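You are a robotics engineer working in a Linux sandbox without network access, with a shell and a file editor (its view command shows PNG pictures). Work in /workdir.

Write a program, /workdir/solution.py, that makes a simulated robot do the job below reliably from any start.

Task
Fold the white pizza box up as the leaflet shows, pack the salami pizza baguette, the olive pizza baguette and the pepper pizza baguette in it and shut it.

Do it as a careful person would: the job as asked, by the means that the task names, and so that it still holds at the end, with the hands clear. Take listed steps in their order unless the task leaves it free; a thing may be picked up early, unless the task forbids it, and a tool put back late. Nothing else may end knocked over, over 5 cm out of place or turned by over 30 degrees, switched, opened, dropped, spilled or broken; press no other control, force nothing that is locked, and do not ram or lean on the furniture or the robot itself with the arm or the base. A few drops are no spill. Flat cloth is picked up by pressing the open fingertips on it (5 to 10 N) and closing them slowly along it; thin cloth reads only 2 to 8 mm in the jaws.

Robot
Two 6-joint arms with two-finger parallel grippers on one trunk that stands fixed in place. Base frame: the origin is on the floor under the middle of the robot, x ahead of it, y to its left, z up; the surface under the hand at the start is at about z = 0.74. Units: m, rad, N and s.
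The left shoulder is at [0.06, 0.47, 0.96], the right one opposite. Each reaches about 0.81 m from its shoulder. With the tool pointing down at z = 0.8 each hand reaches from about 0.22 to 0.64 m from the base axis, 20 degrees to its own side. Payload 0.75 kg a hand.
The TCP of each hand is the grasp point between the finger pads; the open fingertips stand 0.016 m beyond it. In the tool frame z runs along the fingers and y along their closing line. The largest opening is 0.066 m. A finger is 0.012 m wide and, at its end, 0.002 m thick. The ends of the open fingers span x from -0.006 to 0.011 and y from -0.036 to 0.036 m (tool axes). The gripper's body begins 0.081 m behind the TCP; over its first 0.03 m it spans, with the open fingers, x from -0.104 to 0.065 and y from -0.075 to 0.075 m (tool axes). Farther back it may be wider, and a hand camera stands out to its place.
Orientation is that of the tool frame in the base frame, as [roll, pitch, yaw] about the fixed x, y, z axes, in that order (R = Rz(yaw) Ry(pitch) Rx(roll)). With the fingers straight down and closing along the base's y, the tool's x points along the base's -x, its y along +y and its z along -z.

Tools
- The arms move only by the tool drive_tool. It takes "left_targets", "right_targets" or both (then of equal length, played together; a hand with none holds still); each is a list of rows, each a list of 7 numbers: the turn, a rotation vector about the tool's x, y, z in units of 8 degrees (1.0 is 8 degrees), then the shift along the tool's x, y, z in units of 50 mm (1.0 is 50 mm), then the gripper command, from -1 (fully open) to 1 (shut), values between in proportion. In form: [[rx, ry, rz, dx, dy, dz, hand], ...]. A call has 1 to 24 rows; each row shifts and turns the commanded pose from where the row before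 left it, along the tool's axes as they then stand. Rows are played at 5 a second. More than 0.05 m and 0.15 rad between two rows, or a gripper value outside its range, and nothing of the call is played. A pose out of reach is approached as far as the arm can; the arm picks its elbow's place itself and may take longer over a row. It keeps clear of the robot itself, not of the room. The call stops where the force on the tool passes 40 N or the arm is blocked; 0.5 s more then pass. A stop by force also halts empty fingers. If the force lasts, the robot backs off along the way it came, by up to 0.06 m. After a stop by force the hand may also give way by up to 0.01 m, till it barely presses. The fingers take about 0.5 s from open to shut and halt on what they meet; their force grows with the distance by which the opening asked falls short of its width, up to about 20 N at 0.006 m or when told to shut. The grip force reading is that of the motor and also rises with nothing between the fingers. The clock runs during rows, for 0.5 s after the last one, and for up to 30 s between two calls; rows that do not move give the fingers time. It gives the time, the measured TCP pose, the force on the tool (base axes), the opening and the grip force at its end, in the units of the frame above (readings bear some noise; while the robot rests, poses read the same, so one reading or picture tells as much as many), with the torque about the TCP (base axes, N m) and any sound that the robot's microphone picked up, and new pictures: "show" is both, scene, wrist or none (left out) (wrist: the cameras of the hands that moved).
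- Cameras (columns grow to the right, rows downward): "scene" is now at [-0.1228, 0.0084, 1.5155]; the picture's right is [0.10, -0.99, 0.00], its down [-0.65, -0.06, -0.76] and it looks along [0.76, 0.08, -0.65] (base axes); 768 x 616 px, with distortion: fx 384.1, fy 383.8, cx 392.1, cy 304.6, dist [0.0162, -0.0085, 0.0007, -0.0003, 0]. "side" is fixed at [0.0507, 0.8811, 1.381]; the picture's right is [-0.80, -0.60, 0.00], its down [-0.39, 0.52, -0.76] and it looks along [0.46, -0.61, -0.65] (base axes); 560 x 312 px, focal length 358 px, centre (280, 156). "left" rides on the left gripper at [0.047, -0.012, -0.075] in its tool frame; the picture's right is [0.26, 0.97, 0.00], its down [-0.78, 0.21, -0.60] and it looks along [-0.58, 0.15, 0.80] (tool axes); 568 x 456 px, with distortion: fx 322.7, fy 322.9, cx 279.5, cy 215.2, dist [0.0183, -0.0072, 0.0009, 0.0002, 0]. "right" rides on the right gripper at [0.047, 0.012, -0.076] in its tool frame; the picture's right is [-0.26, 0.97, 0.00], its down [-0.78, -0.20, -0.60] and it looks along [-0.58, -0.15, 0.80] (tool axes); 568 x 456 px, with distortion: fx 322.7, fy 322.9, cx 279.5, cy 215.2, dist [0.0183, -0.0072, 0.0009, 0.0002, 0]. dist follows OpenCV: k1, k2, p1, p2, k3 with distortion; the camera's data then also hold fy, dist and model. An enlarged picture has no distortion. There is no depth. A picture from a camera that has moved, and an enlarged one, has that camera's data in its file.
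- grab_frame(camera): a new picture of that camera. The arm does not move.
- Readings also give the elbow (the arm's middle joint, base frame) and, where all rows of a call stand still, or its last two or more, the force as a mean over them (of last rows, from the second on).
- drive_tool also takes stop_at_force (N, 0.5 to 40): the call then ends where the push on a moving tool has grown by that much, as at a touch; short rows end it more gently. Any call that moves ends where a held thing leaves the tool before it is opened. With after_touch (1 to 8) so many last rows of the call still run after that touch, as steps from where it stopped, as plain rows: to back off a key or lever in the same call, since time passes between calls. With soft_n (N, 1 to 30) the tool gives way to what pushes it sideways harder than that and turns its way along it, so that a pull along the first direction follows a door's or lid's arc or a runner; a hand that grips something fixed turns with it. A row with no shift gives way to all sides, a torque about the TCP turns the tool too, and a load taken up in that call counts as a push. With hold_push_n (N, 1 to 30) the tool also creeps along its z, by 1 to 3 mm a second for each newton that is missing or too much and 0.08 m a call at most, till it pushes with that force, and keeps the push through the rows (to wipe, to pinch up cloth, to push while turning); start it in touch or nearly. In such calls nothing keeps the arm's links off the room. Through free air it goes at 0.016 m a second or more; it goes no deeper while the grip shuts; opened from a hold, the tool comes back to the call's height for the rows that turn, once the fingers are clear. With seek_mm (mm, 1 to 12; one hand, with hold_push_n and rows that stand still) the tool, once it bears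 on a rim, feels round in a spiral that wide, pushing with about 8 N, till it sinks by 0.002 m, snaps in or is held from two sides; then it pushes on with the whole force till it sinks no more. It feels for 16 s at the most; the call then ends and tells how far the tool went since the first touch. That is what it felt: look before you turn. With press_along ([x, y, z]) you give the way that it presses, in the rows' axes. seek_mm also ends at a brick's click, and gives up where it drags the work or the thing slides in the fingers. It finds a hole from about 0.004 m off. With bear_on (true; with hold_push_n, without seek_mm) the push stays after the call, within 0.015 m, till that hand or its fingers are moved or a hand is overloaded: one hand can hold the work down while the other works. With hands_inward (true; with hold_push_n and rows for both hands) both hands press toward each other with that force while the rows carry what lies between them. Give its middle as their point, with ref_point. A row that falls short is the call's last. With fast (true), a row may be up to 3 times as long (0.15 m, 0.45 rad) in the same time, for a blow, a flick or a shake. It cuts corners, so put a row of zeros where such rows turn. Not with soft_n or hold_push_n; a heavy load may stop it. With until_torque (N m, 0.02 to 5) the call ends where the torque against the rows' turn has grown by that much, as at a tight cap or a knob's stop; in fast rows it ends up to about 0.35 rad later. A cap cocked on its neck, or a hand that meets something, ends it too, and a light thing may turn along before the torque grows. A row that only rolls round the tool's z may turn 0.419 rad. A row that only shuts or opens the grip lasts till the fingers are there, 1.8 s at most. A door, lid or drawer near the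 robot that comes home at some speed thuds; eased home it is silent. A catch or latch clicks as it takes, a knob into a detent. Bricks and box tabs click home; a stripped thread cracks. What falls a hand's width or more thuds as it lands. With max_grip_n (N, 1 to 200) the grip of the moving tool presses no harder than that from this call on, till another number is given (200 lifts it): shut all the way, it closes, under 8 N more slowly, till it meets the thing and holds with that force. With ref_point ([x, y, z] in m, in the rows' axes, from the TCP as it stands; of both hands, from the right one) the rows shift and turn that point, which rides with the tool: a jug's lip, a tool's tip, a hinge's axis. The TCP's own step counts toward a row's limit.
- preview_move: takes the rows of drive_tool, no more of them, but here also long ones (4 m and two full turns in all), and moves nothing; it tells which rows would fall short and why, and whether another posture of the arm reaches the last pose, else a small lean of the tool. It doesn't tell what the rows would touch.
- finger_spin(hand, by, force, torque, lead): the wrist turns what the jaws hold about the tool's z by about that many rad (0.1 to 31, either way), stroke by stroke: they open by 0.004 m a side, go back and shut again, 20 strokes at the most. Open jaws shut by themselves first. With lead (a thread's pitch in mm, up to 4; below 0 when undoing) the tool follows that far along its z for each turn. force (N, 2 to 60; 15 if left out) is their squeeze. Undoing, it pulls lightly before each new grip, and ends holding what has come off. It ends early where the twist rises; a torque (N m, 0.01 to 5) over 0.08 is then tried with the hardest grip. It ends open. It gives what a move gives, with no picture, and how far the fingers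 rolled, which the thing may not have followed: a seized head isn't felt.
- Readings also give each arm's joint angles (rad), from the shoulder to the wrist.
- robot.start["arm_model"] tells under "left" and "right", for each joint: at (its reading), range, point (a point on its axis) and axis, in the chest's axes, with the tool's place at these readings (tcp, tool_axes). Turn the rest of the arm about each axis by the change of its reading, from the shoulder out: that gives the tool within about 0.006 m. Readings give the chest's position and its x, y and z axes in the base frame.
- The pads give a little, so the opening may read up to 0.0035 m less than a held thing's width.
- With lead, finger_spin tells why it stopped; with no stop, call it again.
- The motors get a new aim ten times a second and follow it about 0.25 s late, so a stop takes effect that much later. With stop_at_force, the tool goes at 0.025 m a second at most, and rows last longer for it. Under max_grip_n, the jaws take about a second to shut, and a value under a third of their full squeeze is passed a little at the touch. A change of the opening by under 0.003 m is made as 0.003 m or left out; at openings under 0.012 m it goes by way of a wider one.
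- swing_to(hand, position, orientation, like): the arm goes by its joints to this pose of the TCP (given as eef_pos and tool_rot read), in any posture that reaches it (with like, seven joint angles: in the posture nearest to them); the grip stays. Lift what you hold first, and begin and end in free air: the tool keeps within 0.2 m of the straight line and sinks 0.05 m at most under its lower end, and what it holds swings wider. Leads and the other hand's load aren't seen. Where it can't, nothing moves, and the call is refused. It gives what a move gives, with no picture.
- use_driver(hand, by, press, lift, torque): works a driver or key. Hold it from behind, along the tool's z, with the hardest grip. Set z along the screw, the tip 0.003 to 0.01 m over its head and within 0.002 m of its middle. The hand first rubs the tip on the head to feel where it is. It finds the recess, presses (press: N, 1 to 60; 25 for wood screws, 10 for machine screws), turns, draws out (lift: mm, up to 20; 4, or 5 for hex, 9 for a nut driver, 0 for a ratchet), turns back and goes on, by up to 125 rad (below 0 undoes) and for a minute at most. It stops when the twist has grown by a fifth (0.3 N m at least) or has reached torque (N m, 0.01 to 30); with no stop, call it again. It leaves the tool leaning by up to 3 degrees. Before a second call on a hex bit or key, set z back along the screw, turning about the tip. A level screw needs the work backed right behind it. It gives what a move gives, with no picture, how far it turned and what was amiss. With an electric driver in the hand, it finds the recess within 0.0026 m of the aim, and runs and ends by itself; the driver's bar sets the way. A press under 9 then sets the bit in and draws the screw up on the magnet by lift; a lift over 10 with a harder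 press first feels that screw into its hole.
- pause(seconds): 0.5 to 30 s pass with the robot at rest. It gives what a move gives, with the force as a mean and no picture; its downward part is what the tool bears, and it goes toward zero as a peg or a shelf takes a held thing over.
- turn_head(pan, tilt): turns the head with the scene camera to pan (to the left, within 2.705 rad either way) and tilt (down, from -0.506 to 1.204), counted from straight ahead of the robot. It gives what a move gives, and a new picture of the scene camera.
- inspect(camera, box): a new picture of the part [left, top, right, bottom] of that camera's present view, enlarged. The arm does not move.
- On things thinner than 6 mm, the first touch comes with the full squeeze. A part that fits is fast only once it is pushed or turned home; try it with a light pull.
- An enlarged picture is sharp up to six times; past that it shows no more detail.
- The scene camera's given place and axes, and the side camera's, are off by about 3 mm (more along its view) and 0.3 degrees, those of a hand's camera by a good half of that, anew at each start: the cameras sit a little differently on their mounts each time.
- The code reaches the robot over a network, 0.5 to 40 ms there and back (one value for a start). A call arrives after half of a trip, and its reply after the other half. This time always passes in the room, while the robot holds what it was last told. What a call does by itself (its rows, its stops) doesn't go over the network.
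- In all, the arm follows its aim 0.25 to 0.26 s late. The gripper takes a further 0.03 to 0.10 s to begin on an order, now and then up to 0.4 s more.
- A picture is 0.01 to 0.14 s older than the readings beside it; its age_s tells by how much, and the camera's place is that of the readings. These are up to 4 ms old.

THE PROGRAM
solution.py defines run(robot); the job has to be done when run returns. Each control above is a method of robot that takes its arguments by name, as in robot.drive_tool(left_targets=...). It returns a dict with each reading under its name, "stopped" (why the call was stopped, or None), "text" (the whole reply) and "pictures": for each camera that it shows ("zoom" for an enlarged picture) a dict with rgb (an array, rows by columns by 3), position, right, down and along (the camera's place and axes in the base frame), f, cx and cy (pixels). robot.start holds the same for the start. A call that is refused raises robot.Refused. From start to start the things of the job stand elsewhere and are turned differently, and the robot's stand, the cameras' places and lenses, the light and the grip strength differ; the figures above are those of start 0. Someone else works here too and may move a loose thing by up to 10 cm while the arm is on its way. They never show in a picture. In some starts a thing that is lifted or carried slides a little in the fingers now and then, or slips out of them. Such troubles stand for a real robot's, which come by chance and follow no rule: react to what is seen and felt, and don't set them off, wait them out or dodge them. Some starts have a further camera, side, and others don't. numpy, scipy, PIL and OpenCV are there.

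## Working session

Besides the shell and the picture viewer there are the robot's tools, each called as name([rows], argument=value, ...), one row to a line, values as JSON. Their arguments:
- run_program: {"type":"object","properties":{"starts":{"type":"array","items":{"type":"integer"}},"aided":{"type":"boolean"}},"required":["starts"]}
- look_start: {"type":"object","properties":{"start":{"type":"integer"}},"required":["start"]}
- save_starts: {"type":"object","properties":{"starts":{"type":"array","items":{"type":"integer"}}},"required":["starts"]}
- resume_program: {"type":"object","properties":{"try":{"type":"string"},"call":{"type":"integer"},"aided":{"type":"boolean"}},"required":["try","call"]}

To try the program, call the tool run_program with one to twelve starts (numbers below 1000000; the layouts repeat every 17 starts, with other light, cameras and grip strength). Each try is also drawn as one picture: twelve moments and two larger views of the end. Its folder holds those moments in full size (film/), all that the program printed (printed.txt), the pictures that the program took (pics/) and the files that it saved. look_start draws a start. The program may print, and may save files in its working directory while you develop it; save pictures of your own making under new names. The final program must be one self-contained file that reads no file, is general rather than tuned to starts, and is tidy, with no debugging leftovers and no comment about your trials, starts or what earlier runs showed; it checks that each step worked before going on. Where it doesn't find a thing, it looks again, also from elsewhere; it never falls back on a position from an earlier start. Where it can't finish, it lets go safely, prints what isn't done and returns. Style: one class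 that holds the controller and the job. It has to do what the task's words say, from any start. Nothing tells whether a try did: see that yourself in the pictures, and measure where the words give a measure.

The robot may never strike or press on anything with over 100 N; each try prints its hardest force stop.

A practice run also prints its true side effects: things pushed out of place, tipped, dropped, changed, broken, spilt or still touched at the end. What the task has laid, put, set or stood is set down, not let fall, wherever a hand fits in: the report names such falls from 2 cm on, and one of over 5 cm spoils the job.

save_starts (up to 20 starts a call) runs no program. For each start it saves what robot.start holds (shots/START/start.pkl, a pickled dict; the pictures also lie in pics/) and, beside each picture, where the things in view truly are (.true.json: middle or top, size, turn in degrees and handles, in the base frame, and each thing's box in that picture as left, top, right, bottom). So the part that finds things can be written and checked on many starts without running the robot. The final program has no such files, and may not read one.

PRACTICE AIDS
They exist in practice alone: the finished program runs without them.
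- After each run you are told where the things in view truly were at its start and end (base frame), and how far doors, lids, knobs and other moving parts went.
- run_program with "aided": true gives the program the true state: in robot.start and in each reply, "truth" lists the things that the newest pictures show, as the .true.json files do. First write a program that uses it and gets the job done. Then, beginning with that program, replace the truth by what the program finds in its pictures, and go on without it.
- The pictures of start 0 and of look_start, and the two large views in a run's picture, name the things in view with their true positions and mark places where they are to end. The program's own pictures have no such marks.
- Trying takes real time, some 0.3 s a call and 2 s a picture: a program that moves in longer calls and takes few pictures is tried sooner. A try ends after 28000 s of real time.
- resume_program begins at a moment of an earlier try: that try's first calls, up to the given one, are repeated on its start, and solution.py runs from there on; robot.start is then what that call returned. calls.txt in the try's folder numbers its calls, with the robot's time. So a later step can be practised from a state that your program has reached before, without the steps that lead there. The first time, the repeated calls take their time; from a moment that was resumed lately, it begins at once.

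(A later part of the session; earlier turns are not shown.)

```bash
cd /workdir && cat src/e_pack.py; cat wrap.py
```

```text
    # ---- Packing ----

    def from_room(self, point, tool, opening):
        return self.to_box(point), self.box_frame()[1].T @ tool, opening

    def baguette_grip(self, arm, point, yaw, pitch):
        """The open jaws round a baguette's middle, leaning along it toward the shoulder."""
        along = Rz(yaw)[:, 0] * np.sign(Rz(yaw)[:, 0] @ (point - SHOULDER[arm.name]))
        tip = point + (0, 0, TRAY_FLOOR + 0.0025 + 0.004 * sind(pitch))
        return self.from_room(tip, Rz(heading(along)) @ Ry(-pitch) @ DOWN, OPEN)

    def slot_grip(self, arm, kind, pitch, box):
        turn = rotmat((0, 0, box[3]))
        slot = box[:3] + turn @ vec(SLOTS[kind], 0.007 * SENSE[arm.name], CARD - TRAY_FLOOR)
        return self.baguette_grip(arm, slot, heading(turn[:, 1]), min(pitch, 26))

    def packing_way(self, kind, point, yaw, box):
        """The arm and the least pitch with which one grip takes a baguette to its slot, if any."""
        for pitch, arm in product((0, 10, 18, 26, 35), self.arms):
            if pitch > 26 and arm is self.left and box[1] - point[1] < 0.238:
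                continue
            poses = self.baguette_grip(arm, point, yaw, pitch), self.slot_grip(arm, kind, pitch, box)
            if all(self.reaches(arm, *moved(pose, (0, 0, lift))[:2]) for pose in poses for lift in (0, LIFT)):
                return arm, pitch
        return None

    def arrange(self, food):
        """Move the box, and the tray as little as will do, till each baguette can go to its slot."""
        room = self.tray[0][0] - self.edge - 0.09 if self.tray else 0
        shifts = product(np.linspace(0, -max(room, 0), 13), np.linspace(0, 0.12 * bool(self.tray), 13), [0])
        for shift, gap in product(sorted(map(np.array, shifts), key=np.linalg.norm), (0.122, 0.142)):
            box = vec(max(0.378, self.edge + 0.075), self.free[0] + shift[1] + gap, self.state[BOX[2]], 0)
            if box[1] < min(self.free[1] - 0.3, 0.26) and all(
                    self.packing_way(kind, point + (shift + (slack, 0, 0)) * self.on_tray(point), yaw,
                                     box + (slack, 0, 0, 0))
                    for kind, (point, yaw) in food.items() for slack in (0, 0.008)):
                if not self.stands_at(box[:2], 0.006):
                    self.hold_box(box[:2], 0.006)
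                    self.release_box()
                if shift.any():
                    self.drag_tray(shift)
                return
        raise RuntimeError("a baguette is out of reach")

    def on_tray(self, point):
        return bool(self.tray) and outside(((point - self.tray[0]) @ Rz(self.tray[1]))[:2], TRAY) < 0

    def drag_tray(self, shift):
        """Slide the tray by two fingertips that press on a free strip of its floor."""
        food = self.find_food()
        if not self.tray:
            raise RuntimeError("the tray can't be made out")
        middle, yaw = self.tray
        strips = [middle + Rz(yaw) @ vec(along, 0, 0) for along in np.arange(-0.07, 0, 0.002)]
        strip = max(strips[::-1], key=lambda p: min([0.04] + [
            outside(((p - point) @ Rz(turn))[:2], SAUCE) for point, turn in food.values()]))
        for pitch, arm in product((0, 8, 16, 24), self.arms[::-1]):
            poses = [self.from_room(strip + way + (0, 0, 0.012), Rz(yaw) @ Ry(-pitch) @ DOWN, 0.06)
                     for way in (0, shift)]
            if all(self.reaches(arm, *pose[:2]) for pose in poses):
                break
        hover = moved(poses[0], (0, 0, 0.07))
        self.travel(arm, self.solve(arm, *hover[:2]), hover[2])
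        view = self.hand_view(arm)
        for point, turn in food.values():
            if outside(((strip - point) @ Rz(turn))[:2], SAUCE) < 0.03:
                self.sight_baguette(view, point, turn)
        self.arrive(arm, moved(poses[0], (0, 0, 0.02)))
        self.follow(arm, poses[:1], stride=0.006)
        self.drag(arm, shift, 9)
        self.park(arm)
        self.find_food()
        self.tray_moved = self.tray_moved + (self.tray[0] - middle if self.tray else shift)

    def sight_baguette(self, view, point, yaw, height=SAUCE_HEIGHT):
        """Place a baguette exactly by a hand's camera."""
        matches = self.outlines(view, view.sauce, SAUCE, point, 0.03, yaw + np.arange(-12, 13), height, 0.001)
        if not matches or matches[0][0] < 0.2:
            raise RuntimeError("the baguette isn't where it was")
        return matches[0][1:]

    def grasp_baguette(self, arm, point, yaw, pitch):
        hover = moved(self.baguette_grip(arm, point, yaw, pitch), (0, 0, LIFT))
        self.travel(arm, self.solve(arm, *hover[:2]), OPEN)
        pose = self.baguette_grip(arm, *self.sight_baguette(self.hand_view(arm), point, yaw), pitch)
        self.arrive(arm, moved(pose, (0, 0, 0.028)))
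        self.follow(arm, [pose], stride=0.006)
        for _ in range(3):
            self.set_jaws(arm, [0] * 8, max_grip_n=4.5)
            if self.width(arm) < 0.052:
                break
            self.shift(arm, (0, 0, 0.002))
        self.follow(arm, [(*moved(self.hand(arm), (0, 0, LIFT))[:2], 0.0)], stride=0.012)
        self.check_load(arm)

    def check_load(self, arm):
        if not 0.036 < self.width(arm) < 0.054:
            raise RuntimeError("the baguette isn't in the hand")

    def pack(self, kind):
        """Take one baguette from the tray and set it down in its slot."""
        self.look()
        food = self.find_food()
        wanted = {name: food[name] for name in SLOTS if name in food and not self.in_box(food[name][0])}
        if kind not in wanted:
            raise RuntimeError(f"the {kind} baguette is not to be seen")
        if not all(self.packing_way(name, *at, self.state[BOX]) for name, at in wanted.items()):
            self.arrange(wanted)
            wanted = self.find_food()
        way = kind in wanted and self.packing_way(kind, *wanted[kind], self.state[BOX])
        if not way:
            raise RuntimeError(f"the {kind} baguette is out of reach")
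        arm, pitch = way
        self.grasp_baguette(arm, *wanted[kind], pitch)
        for _ in range(2):
            slot = (*self.slot_grip(arm, kind, pitch, self.state[BOX])[:2], 0.0)
            self.follow(arm, [moved(slot, (0, 0, LIFT))], stride=0.015)
            self.look()
        self.arrive(arm, moved(slot, (0, 0, 0.03)))
        self.check_load(arm)
        self.follow(arm, [slot], stride=0.005)
        if kind == "olive":
            self.shift(arm, (0.022, 0, 0), stride=0.004, may_stop=True)
        self.set_jaws(arm, [self.width(arm) + 0.008] * 4, max_grip_n=200)
        self.shift(arm, (0, 0, LIFT), stride=0.012)
        self.clear_view(arm, {})

    def in_box(self, point):
        return np.abs(self.to_box(point)[:2]).max() < 0.085

    def is_packed(self, kind):
        food = self.find_food()
        return kind in food and self.in_box(food[kind][0])

    # ---- Step 9: shutting ----

    def behind_lid(self, back, lid, out=0.09, off=0.005):
        """The left hand's shut fingers on the outside of the lid, this far out from its hinge."""
        point = self.on_panel("lid", vec(0, 0.1559 + out, -off), {"back wall": back, "lid": lid})[0]
        slope = back + lid
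        tool = Rx(min(slope - 132, -22 - 0.6 * np.clip(slope - 135, 0, 25))) @ Ry(-15) @ DOWN
        return point, self.leaning(self.left, point, tool), 0.0

    def push_lid(self, first, last, out):
        self.follow(self.left, [self.behind_lid(90, lid, out) for lid in steps(first, last, 3)])
        self.check_place(self.left, 0.015, "the lid catches")

    def shut_lid(self):
        """The left hand pushes the lid down; the right one backs the box and tucks the flap in."""
        left, right = self.arms

        def at_front(y, z):
            return vec(-0.02, y, z), Rx(40) @ JAWS_X_FLIPPED, 0.0

        self.fold_lid_edges()
        self.hold_box((self.edge + 0.125, np.clip(self.free[1] - 0.45, self.free[0] + 0.125, self.lid_place()[1])))
        back, lid = self.angle("back wall"), self.angle("lid")
        self.approach(left, self.behind_lid(back, lid, off=0.02), self.behind_lid(back, lid, 0.13, 0.06))
        self.follow(left, [self.behind_lid(back + (90 - back) * share, lid + (25 - lid) * share)
                           for share in steps(0, 1, 0.08)])
        self.push_lid(25, 37, 0.09)
        self.let_go(right, 0.024, 0.09)
        self.follow(right, [at_front(-0.135, 0.08), at_front(-0.13, 0.04)])
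        self.arrive(right, at_front(-0.114, 0.035))
        self.push_lid(37, 47, 0.09)
        self.push_lid(47, 57, 0.09)
        self.follow(left, [self.behind_lid(90, 57 + k, 0.09 + 0.008 * k) for k in range(1, 11)])
        self.follow(right, [at_front(-0.125, 0.04)])
        self.arrive(right, at_front(-0.125, 0.07))
        self.push_lid(67, 76, 0.17)
        self.follow(right, [at_front(-0.092, 0.07)], stride=0.005)
        self.push_lid(76, 84, 0.17)
        self.follow(right, [at_front(-0.125, 0.07), at_front(-0.125, 0.04)])
        self.follow(left, [self.behind_lid(90, lid, 0.17) for lid in steps(84, 93, 2)])
        self.wait(10)
        self.shift(left, (0, 0, 0.06), stride=0.01)
        self.shift(right, (0, -0.02, 0.06))
        self.expect({"back wall": 90, "lid": 90, "flap": 90, "near wing": 90, "far wing": 90})
        self.park(right)
        self.wait(10)
        self.clear_view(left, {})

    def is_shut(self):
        return self.angle("back wall") + self.angle("lid") > 175 and self.angle("flap") > 80

    # ---- The job ----

    def survey(self):
        """Find the box and the table, and learn the arms' errors from views of the flat blank."""
        for arm in self.arms:
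            self.park(arm)
        self.find_box()
        self.measure_table(self.zoom_on(self.card_points(), 0.2))
        self.find_food()
        views = {"left": [((-0.05, 0.26, 0.11), Rx(-45) @ Ry(-22) @ DOWN), ((0.06, 0.1, 0.09), Ry(-45) @ JAWS_X),
                          ((-0.08, 0.08, 0.08), Ry(40) @ JAWS_X), ((0, -0.08, 0.08), JAWS_X_FLIPPED)],
                 "right": [((-0.05, -0.2, 0.15), Rz(60) @ Ry(-38) @ DOWN),
                           ((-0.06, -0.12, 0.08), Rx(27) @ JAWS_X_FLIPPED)]}
        for arm in self.arms:
            for point, tool in views[arm.name]:
                q = self.solve(arm, vec(*point), self.leaning(arm, vec(*point), tool))
                if within(q, JOINT_EASE) and self.gaps(arm, [(q, OPEN)])[0] > 0.025:
                    self.travel(arm, q, OPEN)
                    self.look(arm)
            self.park(arm)
        self.surveyed = True

    def back_off(self):
        """Set down what is held, let go, park the arms and look at everything anew."""
        for arm in self.arms:
            if np.abs(arm.aim - PARKED).max() > 0.1:
                self.take_over(arm)
                arm.adrift = True
                if arm.opening == 0 and self.width(arm) > 0.03:
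                    drop = max(self.hand(arm)[0][2] - 0.007, 0)
                    self.shift(arm, (0, 0, -drop), stride=0.004, stop_at_force=6, may_stop=True)
                self.set_jaws(arm, [min(OPEN, self.width(arm) + 0.015)] * 3, max_grip_n=200, may_stop=True)
                self.follow(arm, [drawn_back(self.hand(arm), 0.07)], stride=0.012, may_stop=True)
                arm.adrift = True
        self.unseen.update(HINGE)
        for arm in self.arms:
            self.park(arm)
        self.find_box()

    def attempt(self, aim, done, step):
        """Repeat a step until a look shows it done, backing off whenever it misses."""
        for _ in range(TRIES):
            if done():
                return
            try:
                step()
            except RuntimeError as miss:
                print(f"Trying to {aim}: {miss}.")
                self.back_off()
        if not done():
            raise RuntimeError(f"could not {aim}")

    def plan(self):
        """What is to be done in order: its name, how to tell that it is done, and how to do it."""
        def stands(hinge, least):
            return lambda: self.angle(hinge) > least

        return [
            ("survey the table", lambda: self.surveyed, self.survey),
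            ("raise the near side wall", stands("near side", 72), self.raise_near_side),
            ("raise the far side wall", stands("far side", 80), self.raise_far_side),
            ("set the near side wall upright", stands("near side", 80), self.raise_near_side),
            ("fold the ears in", lambda: not self.open_ears(), self.fold_ears),
            ("lock the front wall", lambda: self.angle("front wall") > 82 and self.front_fold() > 150,
             self.lock_front),
            ("raise the lid", self.lid_is_up, self.raise_lid),
            ("fold the wings and the flap in", lambda: min(map(self.angle, NAMES[-3:])) > 74,
             self.fold_lid_edges),
            ("let go of the box", lambda: not self.holds(self.right), self.release_box),
            *[(f"pack the {kind} baguette", partial(self.is_packed, kind), partial(self.pack, kind))
              for kind in SLOTS],
            ("put the tray back", lambda: np.linalg.norm(self.tray_moved) < 0.02,
             lambda: self.drag_tray(-self.tray_moved)),
            ("shut the lid", self.is_shut, self.shut_lid),
        ]

    def run(self):
        plan = self.plan()
        for number, step in enumerate(plan):
            try:
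                self.attempt(*step)
            except RuntimeError as failure:
                print(f"Stopped: {failure}. Not done: {', '.join(aim for aim, *_ in plan[number:])}.")
                return
        print("The box is folded, packed and shut.")


def run(robot):
    BoxPacker(robot).run()
"""dev wrapper round job.py: logs against the truth, checkpoints for resume_program"""
import json,glob,pickle,traceback,time,os
from job import *
import job,boxm
np.set_printoptions(precision=1,suppress=True,linewidth=190)
CFG=json.load(open('/workdir/dev.json'))
TN=lambda h:'white pizza box '+h.replace('near wing','left lid wing').replace('far wing','right lid wing').replace('near','left').replace('far','right').replace('flap','lid flap')
SH=dict(zip(HINGE,'NS FS NB FB NF FF FW WT IW BW LID NW FWi FL'.split()))
TRACE='''drag survey drag_blank start_near_side start_far_side crease_side restore_blank fold_back_ear fold_front_ear fold_ears raise_front lock_front hold_box release_box raise_lid
fold_wing fold_flap arrange drag_tray grasp_baguette pack shut_lid push_lid back_off approach pinch carry crease let_go press_down park regain find_box'''.split()
def short(a):
    if isinstance(a,SimpleNamespace): return getattr(a,'name','view')
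    if isinstance(a,(str,int)): return str(a)
    if isinstance(a,float): return '%.3g'%a
    if isinstance(a,tuple) and len(a)==3 and isinstance(a[0],np.ndarray): return str((a[0]*1000).round())
    if isinstance(a,(tuple,np.ndarray)) and len(a) in(2,3) and np.isscalar(a[0]): return str((np.array(a)*1000).round())
    return ''
class Dev(BoxPacker):
    def __init__(s,robot):
        s.f=open('log.txt','w');s.n=0;s.T={};s.depth=0;s.rec=[];s.first=0;s.adepth=0
        super().__init__(robot);s.see(robot.start) if 0 else s.note(robot.start)
    def log(s,*a): print('%4d %5.0f'%(s.n,s.reading['time_s']),' '*s.depth,*a,file=s.f,flush=True)
    def note(s,r):
        if r.get('truth'):
            s.now={t['name']:t for t in r['truth']};s.T.update(s.now)
    def call(s,control,**k):
        s.n+=1
        try: r=super().call(control,**k)
        except RuntimeError: s.n-=CFG.get('refused_uncounted',0);raise
        s.note(r)
        extra=[l for l in r['text'].split('\n') if l and not l.startswith(('left_','right_','time_s','chest','head pan','left joints','right joints','stops so'))]
        if control in('drive_tool','swing_to') and (extra or r.get('stopped')): s.log('  text:',r.get('stopped'),str(extra)[:300])
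        return r
    def play(s,arms,courses,*a,**k):
        try: return super().play(arms,courses,*a,**k)
        finally:
            for arm in arms:
                p,R,_=s.hand(arm,s.joints(arm));P,Q,w=s.hand(arm)
                s.rec.append(dict(kind='lag',n=s.n,arm=arm.name,aim=arm.aim.copy(),sent=arm.sent.copy(),way=arm.way.copy(),q=s.joints(arm),by=[f.name for f in traceback.extract_stack()][-8:-1],adrift=arm.adrift,z=p[2]))
                s.log('  .',arm.name[0],'%d'%len(courses[0]),'at',(p*1000).round(1),'off',((p-P)*1000).round(1),'%.1f°'%np.degrees(np.linalg.norm(rotvec(R.T@Q))),'w %.1f/%.0f'%(s.width(arm)*1000,w*1000),'F',np.array(s.read(arm,'contact_force')).round(),' '.join(x for x in k if x!='may_stop'))
            if CFG.get('film') and any(f.name in CFG['film'] for f in traceback.extract_stack()) and traceback.extract_stack()[-2].name!='travel':
                s.call('inspect',camera='scene',box=s.dbox());s.log('   film',s.truth_line())
    def dbox(s):
        sc=s.scene;cam=np.array(sc['position']),np.array([sc['right'],sc['down'],sc['along']]).T
        px=project(sc,cam,s.card_points());return np.clip([px.min(0)-25,px.max(0)+25],0,(768,616)).astype(int).ravel().tolist()
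    def true_state(s):
        if 'white pizza box' not in getattr(s,'now',{}): return None
        c,B=boxm.true_box(s.now);return np.r_[c,np.radians(heading(B[:,0]))],{h:s.now[TN(h)]['now'] for h in HINGE if TN(h) in s.now}
    def truth_line(s):
        t=s.true_state()
        if not t: return ''
        return 'true box %s %.1f '%((t[0][:2]*1000).round(),np.degrees(t[0][3]))+' '.join('%s%.0f'%(SH[h],a) for h,a in t[1].items() if abs(a)>2)
    def refine(s,*a):
        r=super().refine(*a);s.share=r[2];return r
    def keep(s,kind,view,*args):
        s.rec.append(dict(kind=kind,n=s.n,thumb=view.picture['rgb'][::40,::40].copy(),pic={k:v for k,v in view.picture.items() if k!='rgb'},arm=view.arm and view.arm.name,reading={k:v for k,v in s.reading.items() if k not in('pictures','truth')},state=s.state.copy(),doubt=s.doubt.copy(),unseen=set(s.unseen),resting=s.resting.copy(),args=args,truth=s.true_state(),things=getattr(s,'now',None),aims=[(a.aim.copy(),a.opening) for a in s.arms]))
    def fit_box(s,view,*a):
        if s.T:
            for h in sorted(s.unseen) if len(s.unseen)<9 else []:
                if TN(h) not in s.now:
                    now=s.now;sc=s.scene;cam=np.array(sc['position']),np.array([sc['right'],sc['down'],sc['along']]).T
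                    px=project(sc,cam,s.card_points()[CARD_PANEL==NAMES.index(h)].mean(0));s.call('inspect',camera='scene',box=np.clip([px-28,px+28],0,(768,616)).astype(int).ravel().tolist());s.now={**now,**s.now}
        s.keep('box',view,*a);t0=time.process_time();before=s.state[BOX].copy();ok=super().fit_box(view,*a);t=s.true_state();A=s.angles();bad=False
        line='LOOK %s %.2f (%.1fs) box %s %.1f'%('ok' if ok else 'FAIL',s.share,time.process_time()-t0,(s.state[BOX[:2]]*1000).round(),np.degrees(s.state[BOX[3]]))
        if t:
            e=s.state[BOX]-t[0];line+=' err %s %.1f |'%((e[:2]*1000).round(1),np.degrees(e[3]))
            line+=' '.join('%s %.0f/%s%s'%(SH[h],A[h],'%.0f'%t[1][h] if h in t[1] else '?','!!' if abs(A[h]-t[1].get(h,A[h]))>7 else '') for h in HINGE if abs(A[h])>3 or abs(t[1].get(h,0))>3)
            if CFG.get('oracle') and (ok or a[0]>0.03):
                for h,v in t[1].items():
                    if abs(A[h]-v)>7: s.state[HINGE[h]]=s.resting[HINGE[h]-ANGLES[0]]=np.radians(v)
                if np.hypot(*e[:2])>0.006 or abs(e[3])>0.03: s.state[BOX]=t[0];line+=' BOX!!'
                ok=True
        else: line+=' |'+' '.join('%s %.0f'%(SH[h],A[h]) for h in HINGE if abs(A[h])>3)
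        s.log(line,'unseen %s'%[SH[h] for h in s.unseen] if s.unseen else '');return ok
    def fit_hand(s,view):
        s.keep('hand',view);t0=time.process_time();q=s.joints(view.arm);p=s.hand(view.arm,q)[0];ok=super().fit_hand(view)
        s.log('HAND %s %s %.2f (%.1fs) tip moved %s'%(view.arm.name,'ok' if ok else 'FAIL',s.share,time.process_time()-t0,((s.hand(view.arm,q)[0]-p)*1000).round(1)),'joints',np.degrees(s.state[ARM[view.arm.name][:6]]).round(1),'base',(s.state[ARM[view.arm.name][6:9]]*1000).round(1));return ok
    def make_view(s,*a): s.view=super().make_view(*a);return s.view
    def measure_table(s,view): s.keep('table',view);super().measure_table(view);s.log('TABLE edge %.3f free %s'%(s.edge,np.round(s.free,3).tolist()))
    def find_food(s):
        food=super().find_food();s.keep('food',s.view,s.free,s.tray);out=[]
        for k,v in [*food.items(),('tray',s.tray)]:
            t=getattr(s,'now',{}).get('baking tray' if k=='tray' else k+' pizza baguette')
            if v: out.append('%s %s %.0f'%(k,(v[0][:2]*1000).round(),v[1])+(' err %s %.0f'%(((v[0][:2]-t['centre'][:2])*1000).round(),(v[1]-t['yaw']+45)%90-45) if t else ''))
        s.log('FOOD',' | '.join(out));return food
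    def sight_baguette(s,view,p,y,*a):
        s.keep('sight',view,p,y);r=super().sight_baguette(view,p,y,*a);s.log('SIGHT moved',((r[0]-p)*1000).round(1),r[1]-y);return r
    def attempt(s,aim,done,step):
        names=[p[0] for p in s.plan()];top=s.adepth==0;k=names.index(aim) if top else -1
        if top and k<s.first: return
        if top and k>CFG.get('until',99): raise SystemExit
        if top and k>s.first: s.checkpoint(k)
        s.adepth+=1;s.log('==' if top else '--',k,aim)
        def logged():
            try: step()
            except RuntimeError as e: s.log('MISS',e,'<',' < '.join(f.name for f in traceback.extract_tb(e.__traceback__)[::-1] if f.name not in('traced','logged','<lambda>')));raise
        try: super().attempt(aim,done,logged)
        finally: s.adepth-=1
    def back_off(s):
        s.misses=getattr(s,'misses',0)+1
        if s.misses>CFG.get('misses',99):
            s.call('inspect',camera='scene',box=s.dbox());s.log('   film',s.truth_line());raise SystemExit
        super().back_off()
    def checkpoint(s,k):
        s.call('pause',seconds=0.5);r=s.reading
        d={n:v for n,v in s.__dict__.items() if n not in('robot','f','reading','rec','view','misses')};d['first']=k
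        pickle.dump(d,open('ck_%.1f_%.4f_%.4f.pkl'%(r['time_s'],r['left_eef_pos'][0],r['right_eef_pos'][1]),'wb'));s.log('CHECKPOINT',k,'call',s.n)
    def resume(s):
        r=s.reading;key=lambda f:(lambda t,a,b:abs(t-r['time_s'])/3+abs(a-r['left_eef_pos'][0])*300+abs(b-r['right_eef_pos'][1])*300)(*map(float,f.split('ck_')[1][:-4].split('_')))
        f=min(glob.glob('/workdir/runs/*/ck_*.pkl'),key=key);s.__dict__.update(pickle.load(open(f,'rb')));s.log('resume',f,key(f))
def tracer(name):
    def traced(s,*a,**k):
        s.log(name,*[x for x in map(short,a) if x]);s.depth+=1
        try: return getattr(base,name)(s,*a,**k)
        finally: s.depth-=1
    return traced
base=Dev
Dev=type('Dev',(base,),{n:tracer(n) for n in TRACE if hasattr(base,n) and n not in('regain','park')})
def run(robot):
    if robot.start['time_s']>0.5: robot.start.setdefault('pictures',{}).setdefault('scene',None)
    s=Dev(robot)
    try:
        if robot.start['time_s']>0.5: s.resume()
        s.run()
    except SystemExit: print('dev stop at call',s.n)
    except Exception: s.log(traceback.format_exc());print('CRASH',traceback.format_exc()[-300:])
    pickle.dump(s.rec,open('rec.pkl','wb'))
```

```bash
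cd /workdir && cat src/c_see.py
```

```text
    # ---- The box as the filter has it ----

    def box_frame(self, state=None):
        place = (self.state if state is None else state)[BOX]
        return place[:3], rotmat((0, 0, place[3]))

    def angles(self, state=None):
        return dict(zip(HINGE, np.degrees((self.state if state is None else state)[ANGLES])))

    def angle(self, hinge):
        return self.angles()[hinge]

    def to_room(self, point):
        origin, turn = self.box_frame()
        return origin + np.asarray(point) @ turn.T

    def to_box(self, point):
        origin, turn = self.box_frame()
        return (point - origin) @ turn

    def room_frames(self, state):
        """The turns and shifts of all panels, from the flat drawing to the room."""
        origin, turn = self.box_frame(state)
        turns, shifts = map(np.array, zip(*panel_frames(self.angles(state)).values()))
        return turn @ turns, origin + shifts @ turn.T

    def card_points(self, without=()):
        turns, shifts = self.room_frames(self.state)
        points = np.einsum("nij,nj->ni", turns[CARD_PANEL], CARD_POINT) + shifts[CARD_PANEL]
        return points[~np.isin(CARD_PANEL, [NAMES.index(name) for name in without])]

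    def forget(self, indices, doubt):
        self.doubt[indices, :] = self.doubt[:, indices] = 0
        self.doubt[indices, indices] = np.square(doubt)

    def expect(self, angles):
        """Note where hinges should stand now; the next look searches for them."""
        for hinge, angle in angles.items():
            self.state[HINGE[hinge]] = np.radians(angle)
        self.unseen.update(angles)

    # ---- Seeing ----

    def make_view(self, picture, arm=None):
        """A picture with its white balanced on the card, and what stuff it shows where."""
        rgb = cv2.GaussianBlur(picture["rgb"].astype("f4"), (0, 0), 0.7) + 4
        bright = rgb[rgb[..., 2] >= np.percentile(rgb[..., 2], 94)]
        rgb /= np.median(bright, 0)
        red, green, blue = rgb.transpose(2, 0, 1)
        dark = cv2.morphologyEx((rgb.max(2) < 0.36).astype("u1"), cv2.MORPH_OPEN, disc(4))
        axes = np.array([picture["right"], picture["down"], picture["along"]]).T
        view = SimpleNamespace(
            picture=picture, arm=arm, rgb=rgb, level=np.log(blue), maps={},
            card=((red < 1.52 * blue) & (blue > 0.3)).astype("f4"),
            wood=((red > 1.5 * blue) & (red < 1.65 * green) & (red > 0.35)).astype("f4"),
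            sauce=np.clip(np.log(red / green) / 0.6 - 0.6, 0, 1),
            hidden=cv2.dilate(dark, disc(2)).astype("f4"),
            place=np.array(picture["position"]), axes=Rotation.from_matrix(axes).as_matrix())
        if arm:
            view.q = self.joints(arm)
            point, tool = arm_frames(arm.name, view.q)[:2]
            view.place, view.axes = (view.place - point) @ tool, tool.T @ view.axes
        return view

    def camera(self, view, state):
        """The camera's true place and axes, and the twist of it that each state entry causes."""
        linear, angular = np.zeros((2, len(state), 3))
        if view.arm:
            mine = ARM[view.arm.name]
            q = view.q + state[mine[:6]] + state[JITTER]
            point, tool, joint_axes, origins = arm_frames(view.arm.name, q)
            base, mount = state[mine[6:9]], mine[9:]
            place, axes = point + base + tool @ view.place, tool @ view.axes
            for joints in (mine[:6], JITTER):
                linear[joints], angular[joints] = np.cross(origins + base, joint_axes), joint_axes
            linear[mine[6:9]], mounts = np.eye(3), [mount]
        else:
            place, axes, mounts = view.place, view.axes, [HEAD, JITTER]
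        for mount in mounts:
            place, axes = place + axes @ state[mount[:3]], axes @ rotmat(state[mount[3:]])
            linear[mount[:3]] = angular[mount[3:]] = axes.T
            linear[mount[3:]] = np.cross(place, axes.T)
        return place, axes, np.hstack([linear, angular])

    def visible_edges(self, view, state):
        """The rim points at which white card should end in the picture, and the way across."""
        camera = self.camera(view, state)
        turns, shifts = self.room_frames(state)
        point = np.einsum("nij,nj->ni", turns[RIM_PANEL], RIM_POINT) + shifts[RIM_PANEL]
        out, face = np.einsum("nij,nj->ni", turns[RIM_PANEL], RIM_OUT), turns[RIM_PANEL, :, 2]
        ray = unit(point - camera[0])
        facing, cut_facing = -(face * ray).sum(1), -(out * ray).sum(1)
        face = face * np.sign(facing)[:, None]
        point = point + face * CARD / 2
        beyond = unit(out * np.abs(facing)[:, None] - face * cut_facing[:, None])
        rays = (np.vstack([point, point + 0.006 * beyond]) - camera[0]) @ turns
        eye = np.einsum("pi,pij->pj", camera[0] - shifts, turns)[:, None]
        share = -eye[..., 2] / (rays[..., 2] + 1e-12)
        met = (panel_at(eye + share[..., None] * rays) == np.arange(len(NAMES))[:, None]) & (share > 0)
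        first, behind = np.split(np.where(met, share, 9).min(0), 2)
        depth = (point - camera[0]) @ camera[1][:, 2]
        shown = (depth > 0.03) & ((1 - first) * depth < 0.005) & ((1 - behind) * depth < 0.008)
        shown &= RIM_CUT & (cut_facing > 0.2) | (behind == 9) & (np.abs(facing) > 0.12)
        point, beyond, along = point[shown], beyond[shown], np.cross(out, face)[shown]
        pixel, ahead, past = (project(view.picture, camera, point + 1e-4 * d) for d in (0, along, beyond))
        across = unit(ahead - pixel)[:, ::-1] * (1, -1)
        across *= np.sign((across * (past - pixel)).sum(1))[:, None]
        return SimpleNamespace(point=point, pixel=pixel, across=across, panel=RIM_PANEL[shown],
                               camera=camera, turns=turns, shifts=shifts)

    def evidence(self, view, pixel, across, slack):
        """For each edge point: 1 if the picture has such an edge within the slack, below 0 if not."""
        if slack not in view.maps:
            dx, dy = (cv2.Sobel(view.level, -1, *order, scale=1 / 8) for order in ((1, 0), (0, 1)))
            size, maps = np.hypot(dx, dy), []
            grid = np.dstack(np.meshgrid(*map(np.arange, size.shape[::-1]))).astype("f4")
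            inner = grid + 2.5 * np.dstack([dx, dy]) / (size[..., None] + 1e-9)
            strength = np.clip(size / 0.06 - 0.4, 0, 1) * cv2.remap(view.card, inner, None, 0)
            for way in np.arange(16) * np.pi / 8:
                aligned = -(dx * np.cos(way) + dy * np.sin(way)) > 0.88 * size
                found = cv2.dilate(strength * aligned * (1 - view.hidden), disc(slack))
                found = cv2.GaussianBlur(found, (0, 0), 0.4 * slack)
                maps.append(np.pad(found - 0.45 * (1 - view.hidden), 1))
            view.maps[slack] = np.array(maps)
        maps = view.maps[slack]
        way = np.round(np.arctan2(across[..., 1], across[..., 0]) * 8 / np.pi).astype(int) % 16
        cell = np.clip(pixel + 1.5, 0, (maps.shape[2] - 1, maps.shape[1] - 1)).astype(int)
        return maps[way, cell[..., 1], cell[..., 0]] / 0.55

    def likeliest(self, view, states, slack, costs=0):
        edges = (self.visible_edges(view, state) for state in states)
        scores = [self.evidence(view, e.pixel, e.across, slack).sum() for e in edges]
        return states[np.argmax(np.array(scores) - costs)]

    def search_place(self, view, state, reach, swing, size):
        """Slide and turn the whole box over a grid and return the state that suits best."""
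        edges = self.visible_edges(view, state)
        thin = max(1, int(size / 0.003))
        points, across = edges.point[::thin] - state[BOX[:3]], edges.across[::thin]
        grid = np.r_[-reach, steps(-reach, reach, size)]
        slides = np.array(list(product(grid, grid, [0])))
        slack = max(2, round(0.6 * size * view.picture["f"]))
        best = -np.inf
        for yaw in np.r_[-swing, steps(-swing, swing, 220 * size)]:
            moved = state[BOX[:3]] + slides[:, None] + points @ Rz(yaw).T
            pixels = project(view.picture, edges.camera, moved)
            scores = self.evidence(view, pixels, across @ Rz(-yaw)[:2, :2].T, slack).sum(1)
            if scores.max() > best:
                best, change = scores.max(), np.r_[slides[scores.argmax()], np.radians(yaw)]
        state = state.copy()
        state[BOX] += change
        return state

    def search_angles(self, view, state, expected):
        """Swing each freshly moved hinge through its range, also with its child held level."""
        hinges = [hinge for hinge in HINGE if hinge in self.unseen]
        pairs = [(PANELS[hinge][0], hinge) for hinge in hinges[::-1] if PANELS[hinge][0] in hinges]
        for hinge, child in [(hinge, None) for hinge in hinges] + pairs * 2:
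            for first, second in [(hinge, child)] + [(child, None)] * bool(child):
                size = 1.5 if "lid" in carried_by(first) and not second else 4
                options = np.radians(np.arange(-3, 125, size))
                states = np.tile(state, (len(options), 1))
                states[:, HINGE[first]] = options
                if second:
                    states[:, HINGE[second]] += state[HINGE[first]] - options
                away = np.abs(states - expected)[:, ANGLES].sum(1)
                state = self.likeliest(view, np.vstack([state, states]), 3,
                                       np.r_[np.abs(state - expected)[ANGLES].sum(), away] * 3)
        return state

    def refine(self, view, state, prior, radii):
        """Pull the edges onto the picture's. Returns the state, its doubt and the share that fits."""
        sure = np.linalg.inv(self.doubt)
        for radius in radii:
            edges = self.visible_edges(view, state)
            offsets = np.arange(-radius - 3, radius + 3.1, 0.5)
            pixels = edges.pixel[:, None] + edges.across[:, None] * offsets[:, None]
            level, free = sample(view.level, pixels), sample(view.hidden, pixels, 1) < 0.5
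            drop = (level[:, 4:-8] - level[:, 8:-4]) * (sample(view.card, pixels[:, :-12]) > 0.5)
            drop *= free[:, :-12] & free[:, 12:]
            peak = (np.minimum(drop, 0.2 + 0.2 * drop) * (1 - 0.4 * (offsets[6:-6] / radius)**2)).argmax(1)
            light = np.exp(level)
            fall = np.maximum(light[:, :-1] - light[:, 1:], 0)**2
            fall *= np.abs(offsets[1:] - 0.25 - offsets[6 + peak, None]) < 2.5
            miss = fall @ (offsets[1:] - 0.25) / (fall.sum(1) + 1e-12)
            found = drop[np.arange(len(peak)), peak] > 0.09
            weight = found / (1 + (miss / max(0.8, radius / 3))**2)**2
            jacobian = self.edge_jacobian(view, state, edges, edges.pixel, edges.across)
            total = sure + jacobian.T @ (jacobian * weight[:, None])
            state = state + np.linalg.solve(total, jacobian.T @ (weight * miss) - sure @ (state - prior))
        fits = (found & (np.abs(miss) < 1.5))[free.all(1)]
        return state, np.linalg.inv(total), fits.sum() / max(len(fits), 40)

    def edge_jacobian(self, view, state, edges, pixel, across):
        """How many pixels each edge point moves across its edge with each entry of the state."""
        place, axes, camera_twists = edges.camera
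        seen = (edges.point - place) @ axes
        slope = np.c_[across, -(across * seen[:, :2]).sum(1) / seen[:, 2]]
        slope = slope @ axes.T * view.picture["f"] / seen[:, 2:]
        lever = np.c_[slope, np.cross(edges.point, slope)]
        jacobian = -lever @ camera_twists.T
        jacobian[:, BOX[:3]] = slope
        jacobian[:, BOX[3]] = np.cross(edges.point - state[BOX[:3]], slope)[:, 2]
        for number, (_, pivot, axis, _) in list(enumerate(PANELS.values()))[1:]:
            axis = edges.turns[number] @ vec(*axis, 0)
            pivot = edges.turns[number] @ vec(*pivot, 0) + edges.shifts[number]
            moved = lever @ np.r_[np.cross(pivot, axis), axis]
            jacobian[:, ANGLES[number - 1]] = moved * CARRIES[edges.panel, number - 1]
        return jacobian

    def fit_box(self, view, reach, least):
        """Find the box and its hinges in a view of the scene camera. Returns whether it fits."""
        self.state[JITTER] = 0
        self.forget(JITTER, [0.0003] * 3 + [0.0002] * 3)
        self.forget(BOX[[0, 1, 3]], (0.02, 0.02, 0.1))
        loose = {name for hinge in self.unseen for name in carried_by(hinge)}
        loose = np.array([hinge in loose for hinge in HINGE])
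        self.forget(ANGLES, np.where(loose, 0.2, 0.05))
        state = self.state.copy()
        state[ANGLES] = np.where(loose, state[ANGLES], self.resting)
        if reach > 0.03:
            state = self.search_place(view, state, reach, 36, max(0.008, reach / 24))
        state = self.search_place(view, state, 0.021, 6, 0.003)
        starts = [state] + [self.search_angles(view, state, self.state)] * bool(self.unseen)
        fits = [self.refine(view, start, start, (9, 6, 4, 3, 2, 2)) for start in starts]
        state, doubt, share = fits[-1] if fits[-1][2] > fits[0][2] + 0.015 else fits[0]
        if share > least:
            self.state, self.doubt, self.unseen = state, doubt, set()
            self.resting = np.where(loose | (doubt[ANGLES, ANGLES] < 0.02**2), state[ANGLES], self.resting)
        return share > least

    def fit_hand(self, view):
        """Learn an arm's errors from how its camera sees the box. Returns whether it fits."""
        self.state[JITTER] = 0
        self.forget(JITTER, np.radians([0.06, 0.08, 0.08, 0.25, 0.25, 0.25]))
        spread = np.linalg.cholesky(self.doubt + 1e-14 * np.eye(len(self.state)))
        state = self.state
        for count, scale, slack in ((300, 1, 14), (100, 0.4, 8)):
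            guesses = state + scale * self.random.standard_normal((count, len(state))) @ spread.T
            state = self.likeliest(view, np.vstack([state, guesses]), slack)
        state, doubt, share = self.refine(view, state, self.state, (18, 12, 8, 5, 3, 2, 2))
        if share > 0.7:
            self.state, self.doubt = state, doubt
        return share > 0.7

    def zoom_on(self, points, margin):
        """An enlarged view from the scene camera that holds these points of the room."""
        scene = self.scene
        camera = np.array(scene["position"]), np.array([scene["right"], scene["down"], scene["along"]]).T
        corners = margin * np.array(list(product((-1, 1), (-1, 1), [0])))
        pixels = project(scene, camera, (points[:, None] + corners).reshape(-1, 3))
        box = np.clip([pixels.min(0), pixels.max(0)], 0, scene["rgb"].shape[1::-1]).astype(int)
        reply = self.call("inspect", camera="scene", box=box.ravel().tolist())
        return self.make_view(reply["pictures"]["zoom"])

    def hand_view(self, arm):
        return self.make_view(self.call("grab_frame", camera=arm.name)["pictures"][arm.name], arm)

    def look(self, arm=None):
        """See where the box is, near its last place or farther off, and check an arm against it."""
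        if not any(self.fit_box(self.zoom_on(self.card_points(), reach + 0.03), reach, least)
                   for reach, least in ((0.02, 0.75), (0.13, 0.55))):
            raise RuntimeError("the box can't be made out")
        if arm:
            self.fit_hand(self.hand_view(arm))

    def find_box(self):
        """Search the whole table for the box, with the head turned other ways if need be."""
        for pan, tilt in ((0.2, 0.9), (0.55, 0.9), (-0.15, 0.9), (0.2, 0.7)):
            self.scene = self.call("turn_head", pan=pan, tilt=tilt)["pictures"]["scene"]
            if self.fit_box(self.zoom_on(self.card_points(), 0.25), 0.25, 0.6):
                return self.look()
        raise RuntimeError("the box is not to be found")

    def from_above(self, view, image, xs, ys, height):
        """An image of the view redrawn on a level grid: rows follow x and columns y."""
        points = np.stack(np.meshgrid(xs, ys, [self.state[BOX[2]] + height], indexing="ij"), -1)
        pixels = project(view.picture, self.camera(view, self.state), points[:, :, 0])
        return cv2.remap(image, pixels.astype("f4"), None, cv2.INTER_LINEAR)

    def measure_table(self, view):
        """Find the table's near edge, and how far the table is free past both ends of the blank."""
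        xs, ys = np.arange(0.2, 0.7, 0.002), self.state[BOX[1]] + np.arange(-0.5, 0.7, 0.002)
        red = self.from_above(view, view.rgb[..., 0].copy(), xs, ys, 0) + 1e-3
        wood = self.from_above(view, view.wood, xs, ys, 0) > 0.5
        cells = np.stack(np.meshgrid(xs, ys, [0], indexing="ij"), -1)[:, :, 0]
        blank = cv2.dilate((panel_at(self.to_box(cells)) >= 0).astype("u1"), disc(6)) > 0
        rise = gaussian_filter1d(np.log(red), 1, 0, order=1)
        rise = (np.minimum(rise, 0.1) * (np.roll(wood, -4, 0) & ~blank)).sum(1) / (~blank).sum(1)
        rise[xs > self.state[BOX[0]] - 0.05] = 0
        peaks = (rise > 0.5 * rise.max()) & (rise >= np.roll(rise, 1)) & (rise >= np.roll(rise, -1))
        self.edge = xs[peaks][-1]
        taken = ~(wood | blank) & (xs[:, None] > self.edge + 0.012) & (xs[:, None] < self.edge + 0.28)
        blocked, middle = taken.sum(0) > 8, self.to_room((0, 0.1, 0))[1]
        self.free = (max(ys[blocked & (ys < middle)], default=ys[0]),
                     min(ys[blocked & (ys > middle)], default=ys[-1]))


    def outlines(self, view, image, shape, middle, reach, yaws, height, cell=0.002):
        """Where the image is bright just inside a shape and dark outside: (score, point, yaw), best first."""
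        grid = np.arange(-reach - shape[0], reach + shape[0], cell)
        top = self.from_above(view, image, middle[0] + grid, middle[1] + grid, height)
        span = np.arange(-round(1.3 * shape[0] / cell), round(1.3 * shape[0] / cell) + 1) * cell
        local, scores = np.stack(np.meshgrid(span, span, indexing="ij"), -1), []
        for yaw in yaws:
            distance = outside(local @ Rz(yaw)[:2, :2], shape)
            inner, outer = (np.exp(-((distance - at) / 0.003)**2) for at in (-0.003, 0.005))
            scores.append(cv2.filter2D(top, -1, (inner / inner.sum() - outer / outer.sum()).astype("f4")))
        best, near = np.max(scores, 0), np.abs(grid) <= reach
        peaks = np.argwhere((best >= cv2.dilate(best, disc(0.03 / cell))) & near & near[:, None])
        found = [(best[i, j], vec(middle[0] + grid[i], middle[1] + grid[j], self.state[BOX[2]]),
                  yaws[np.argmax([score[i, j] for score in scores])]) for i, j in peaks]
        return sorted(found, key=lambda match: -match[0])

    def find_food(self):
        """The baguettes by kind as (point, yaw), and the tray under or beside them."""
        middle = vec(0.5, (self.free[0] + self.state[BOX[1]]) / 2 - 0.04, self.state[BOX[2]])
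        view, food = self.zoom_on(middle + np.outer((-1, 1), (0, 0.12, 0)), 0.24), {}
        matches = self.outlines(view, view.sauce, SAUCE, middle, 0.32, np.arange(0, 180, 4), SAUCE_HEIGHT)
        for score, point, yaw in matches:
            spots = np.array(list(product(np.arange(-0.055, 0.055, 0.001), np.arange(-0.012, 0.012, 0.001),
                                          [SAUCE_HEIGHT])))
            pixels = project(view.picture, self.camera(view, self.state), point + spots @ Rz(yaw).T)
            red, green, blue = (sample(view.rgb[..., k], pixels) for k in range(3))
            cheese = np.mean((green > 1.3 * blue) & (red < 1.4 * green))
            toppings = {"salami": np.mean(red > 2 * green) / 0.4,
                        "olive": np.mean(red < 0.35 * np.percentile(red, 80)) / 0.08,
                        "pepper": np.mean((green > red) & (green > 1.3 * blue)) / 0.06}
            if score > 0.2 and cheese > 0.1:
                food.setdefault(max(toppings, key=toppings.get), (point, yaw))
        around = self.tray[0] if self.tray else vec(0.5, self.free[0] - 0.1)
        score, *tray = self.outlines(view, 1 - view.wood, TRAY, around, 0.14, np.arange(-40, 41, 2), 0.01)[0]
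        self.tray = tray if score > 0.3 else None
        if self.tray:
            self.free = tray[0][1] + np.abs(Rz(tray[1])[1, :2]) @ TRAY[:2], self.free[1]
        return food
```

```bash
cd /workdir && cat dry2.py; cat /tmp/st.py; cat /tmp/close.py; cat lg.py; cat rep.py
```

```text
"""dry run of job.py on a perfect robot: python3 dry2.py layouts..."""
import sys,pickle,json,glob,traceback,collections
from job import *
import job,boxm
np.set_printoptions(precision=0,suppress=True,linewidth=190)
EDGE={0:.34,7:.335,13:.34}
class Dry(BoxPacker):
    def __init__(s,i):
        st=pickle.load(open('/workdir/shots/%d/start.pkl'%i,'rb'));s.i=i;s.init=True
        T={t['name']:t for f in glob.glob('/workdir/shots/%s/pics/*.true.json'%i) for t in (lambda j:j if isinstance(j,list) else j['things'])(json.load(open(f)))}
        super().__init__(SimpleNamespace(start=st));s.init=False
        c,B=boxm.true_box(T);s.state[BOX]=(*c,np.radians(heading(B[:,0])))
        t=T.get('baking tray',{'centre':[.543,-.168],'yaw':90});s.tray0=[vec(*t['centre'][:2],.74),t['yaw']%180-90];s.food={}
        for k,n in enumerate(SLOTS):
            t=T.get(n+' pizza baguette',{'centre':[.463+.08*k,-.168],'yaw':90});s.food[n]=(vec(*t['centre'][:2],.74),t['yaw']%180)
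        s.worst={};s.notes=[];s.rows=0
        for a in s.arms: a.pinched=False
    def note(s,k,v,limit):
        st=[f.name for f in traceback.extract_stack() if f.filename.endswith('job.py') and f.name not in('run','attempt','<lambda>','follow','shift','set_jaws','arrive','crease','approach','take','press_down','raise_near_side','raise_far_side','fold_lid_edges','clear_view','let_go','pinch')]
        k=('/'.join(st[-2:] if st[-1] in('travel','carry') else st[-1:]),k)
        if v<limit: s.worst[k]=min(s.worst.get(k,9e9),v)
    def joints(s,a): return super().joints(a) if s.init else a.aim
    def call(s,*a,**k): return {}
    def regain(s,a): a.adrift=False
    def width(s,a): return 0.047 if a.opening==0 and getattr(s,'loaded',0) else (0.002 if a.pinched else 0) if a.opening==0 else a.opening
    def check_pinch(s,a): a.pinched=True
    def let_go(s,a,*x,**k): a.pinched=False;super().let_go(a,*x,**k)
    def play(s,arms,courses,**k):
        s.heard='click click'
        for n,ts in enumerate(zip(*courses)):
            s.rows+=1
            for a,(q,w) in zip(arms,ts):
                j=np.degrees(np.abs(q-a.aim)).max();s.note(a.name[0]+' jump',-j,-22)
                a.aim=q;a.opening=w
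                m=np.degrees(np.minimum(q-JOINT_RANGE[0],JOINT_RANGE[1]-q));m[2]-=14;m[4]-=4*(q[4]<1);s.note('%s q%d'%(a.name[0],m.argmin()),m.min(),2.5)
            if n%2 and n<len(courses[0])-1: continue
            B=[s.body(a,a.aim,a.opening) for a in s.arms]
            s.note('hands',cKDTree(B[0]).query(B[1],distance_upper_bound=.03)[0].min()*1000,20)
            for a in arms: s.note(a.name[0]+' room',s.room_gap(B[a is s.right][2*len(FINGER):])*1000,10)
        return True
    def look(s,arm=None): s.unseen.clear()
    def find_box(s): pass
    def zoom_on(s,*a): pass
    def hand_view(s,a): pass
    def measure_table(s,v):
        s.edge=EDGE.get(s.i,.293);s.find_food();s.free=s.free[0],max(s.free[0]+0.70,s.card_points()[:,1].max()+0.015)
    def find_food(s):
        s.tray=list(s.tray0);s.free=s.tray[0][1]+np.abs(Rz(s.tray[1])[1,:2])@TRAY[:2],s.free[1]
        return dict(s.food)
    def sight_baguette(s,v,p,y,h=0): return p,y
    def drag_tray(s,shift):
        def pd(*a,**k):
            s.food={k:(p+shift*s.on_tray(p),y) for k,(p,y) in s.food.items()};s.tray0[0]=s.tray0[0]+shift
        s.press_down=pd;super().drag_tray(shift);del s.press_down;s.notes.append('tray %s'%(shift[:2]*1000))
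    def grasp_baguette(s,a,p,y,pitch): s.loaded=1;s.notes.append('%s%d'%(a.name[0],pitch));super().grasp_baguette(a,p,y,pitch)
    def pack(s,kind): super().pack(kind);s.loaded=0;s.food[kind]=(s.to_room((SLOTS[kind],0,0)),90)
    def is_packed(s,kind): return getattr(s,'p'+kind,0) or s.in_box(s.food[kind][0]) and (setattr(s,'p'+kind,1) or 1)
    def carry(s,place,*a,**k): s.notes.append('%s'%(np.array(place)*1000));super().carry(place,*a,**k)
    def travel(s,a,q,w):
        try: super().travel(a,q,w)
        except RuntimeError:
            s.notes.append('\n   from %s gap %.0f to %s gap %.0f room %.0f'%(np.degrees(a.aim),s.gaps(a,[(a.aim,w)])[0]*1000,np.degrees(q),s.gaps(a,[(q,w)])[0]*1000,s.room_gap(s.body(a,q,w))*1000));raise
    def back_off(s): raise SystemError(traceback.format_exc().split('\n')[-12:])
def one(i):
    s=Dry(i);err=''
    try: s.run()
    except SystemError as e: err='FAIL '+' < '.join(l.split(' in ')[-1] for l in e.args[0] if ' in ' in l)
    return 'L%d rows %d %s %s\n   %s'%(i,s.rows,' '.join(s.notes),err,'; '.join('%s %s %.0f'%(*k,v) for k,v in s.worst.items()))
if __name__=='__main__':
    from multiprocessing import Pool
    for r in Pool(2).map(one,[int(a) for a in sys.argv[1:]] or range(17),1): print(r)
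import sys;sys.path.insert(0,'/workdir')
from ev import *
def state_at(run,n):
    R=[r for r in pickle.load(open('/workdir/runs/%s/rec.pkl'%run,'rb')) if r['kind'] in('box','hand') and r['n']<=n];r=R[-1]
    s=Off(SimpleNamespace(start={**r['reading'],'pictures':{'scene':None}}));s.state[:]=r['state']
    for a,(q,w) in zip(s.arms,r['aims']): a.aim,a.opening=q,w
    return s
import sys;sys.path.insert(0,'/workdir')
from dry2 import *
FN=sys.argv[1]
class D2(Dry):
    def play(s,arms,courses,**k):
        st=[f.name for f in traceback.extract_stack()]
        if FN not in st or 'travel' in st: return super().play(arms,courses,**k)
        best=(9,)
        for ts in zip(*courses):
            super().play(arms,[[t] for t in ts],**k)
            B=[s.body(a,a.aim,a.opening) for a in s.arms];d,i=cKDTree(B[0]).query(B[1]);j=d.argmin()
            if d[j]<best[0]:
                H=[s.hand(a) for a in s.arms];loc=[(s.to_box(p)-h[0])@h[1]*1000 for p,h in zip((B[0][i[j]],B[1][j]),H)]
                best=(d[j],'gap %.0f'%(d[j]*1000),'at',s.to_box(B[1][j])*1000,'in left',loc[0],'in right',loc[1],'L',H[0][0]*1000,H[0][1][:,2]*100,'R',H[1][0]*1000,H[1][1][:,2]*100)
        if best[0]<0.025: print(s.i,st[-3],*best[1:])
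        return True
for i in sys.argv[2:]:
    try: D2(int(i)).run()
    except SystemError: pass
import sys,re
run=sys.argv[1];a=int(sys.argv[2]) if len(sys.argv)>2 else 0;b=int(sys.argv[3]) if len(sys.argv)>3 else 9999;mode=sys.argv[4] if len(sys.argv)>4 else 'a'
L=[l.rstrip() for l in open('runs/%s/log.txt'%run)];prev=None;out=[]
for l in L:
    m=re.match(r' *(\d+) +(\d+) (.*)',l)
    if not m: out.append(l);continue
    n=int(m[1]);t=m[3].strip()
    if not a<=n<=b: continue
    if mode=='s' and not re.match(r'==|--|MISS|text|CHECK|LOOK.*(!!|FAIL)|HAND.*FAIL|back_off|[a-z_]*(side|ear|front|lid|wing|flap|tray|blank|pack|arrange)\b',t): continue
    if mode=='m' and t[0]=='.': continue
    t=re.sub(r'\s+',' ',t).replace('[ ','[').replace('. ',' ').replace('.]',']').replace(' ]',']')
    if t.startswith('HAND'): t=t.split(' joints')[0]
    t=re.sub(r' \(\d+\.\ds\)','',t)
    if mode!='v' and re.match(r' [lr] 1 at',t) and out and re.match(r'\d+  [lr] 1 at',out[-1]): out.pop()
    out.append('%d %s'%(n,t[:250]))
print('\n'.join(out))
def rep(f,*pairs):
    f='/workdir/'+(f if f.endswith('.py') else 'src/'+{'a':'a_head','b':'b_move','c':'c_see','d':'d_fold','e':'e_pack'}[f]+'.py');s=open(f).read()
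    for a,b in zip(pairs[::2],pairs[1::2]):
        assert s.count(a)==1,(s.count(a),a)
        s=s.replace(a,b)
    open(f,'w').write(s)
```

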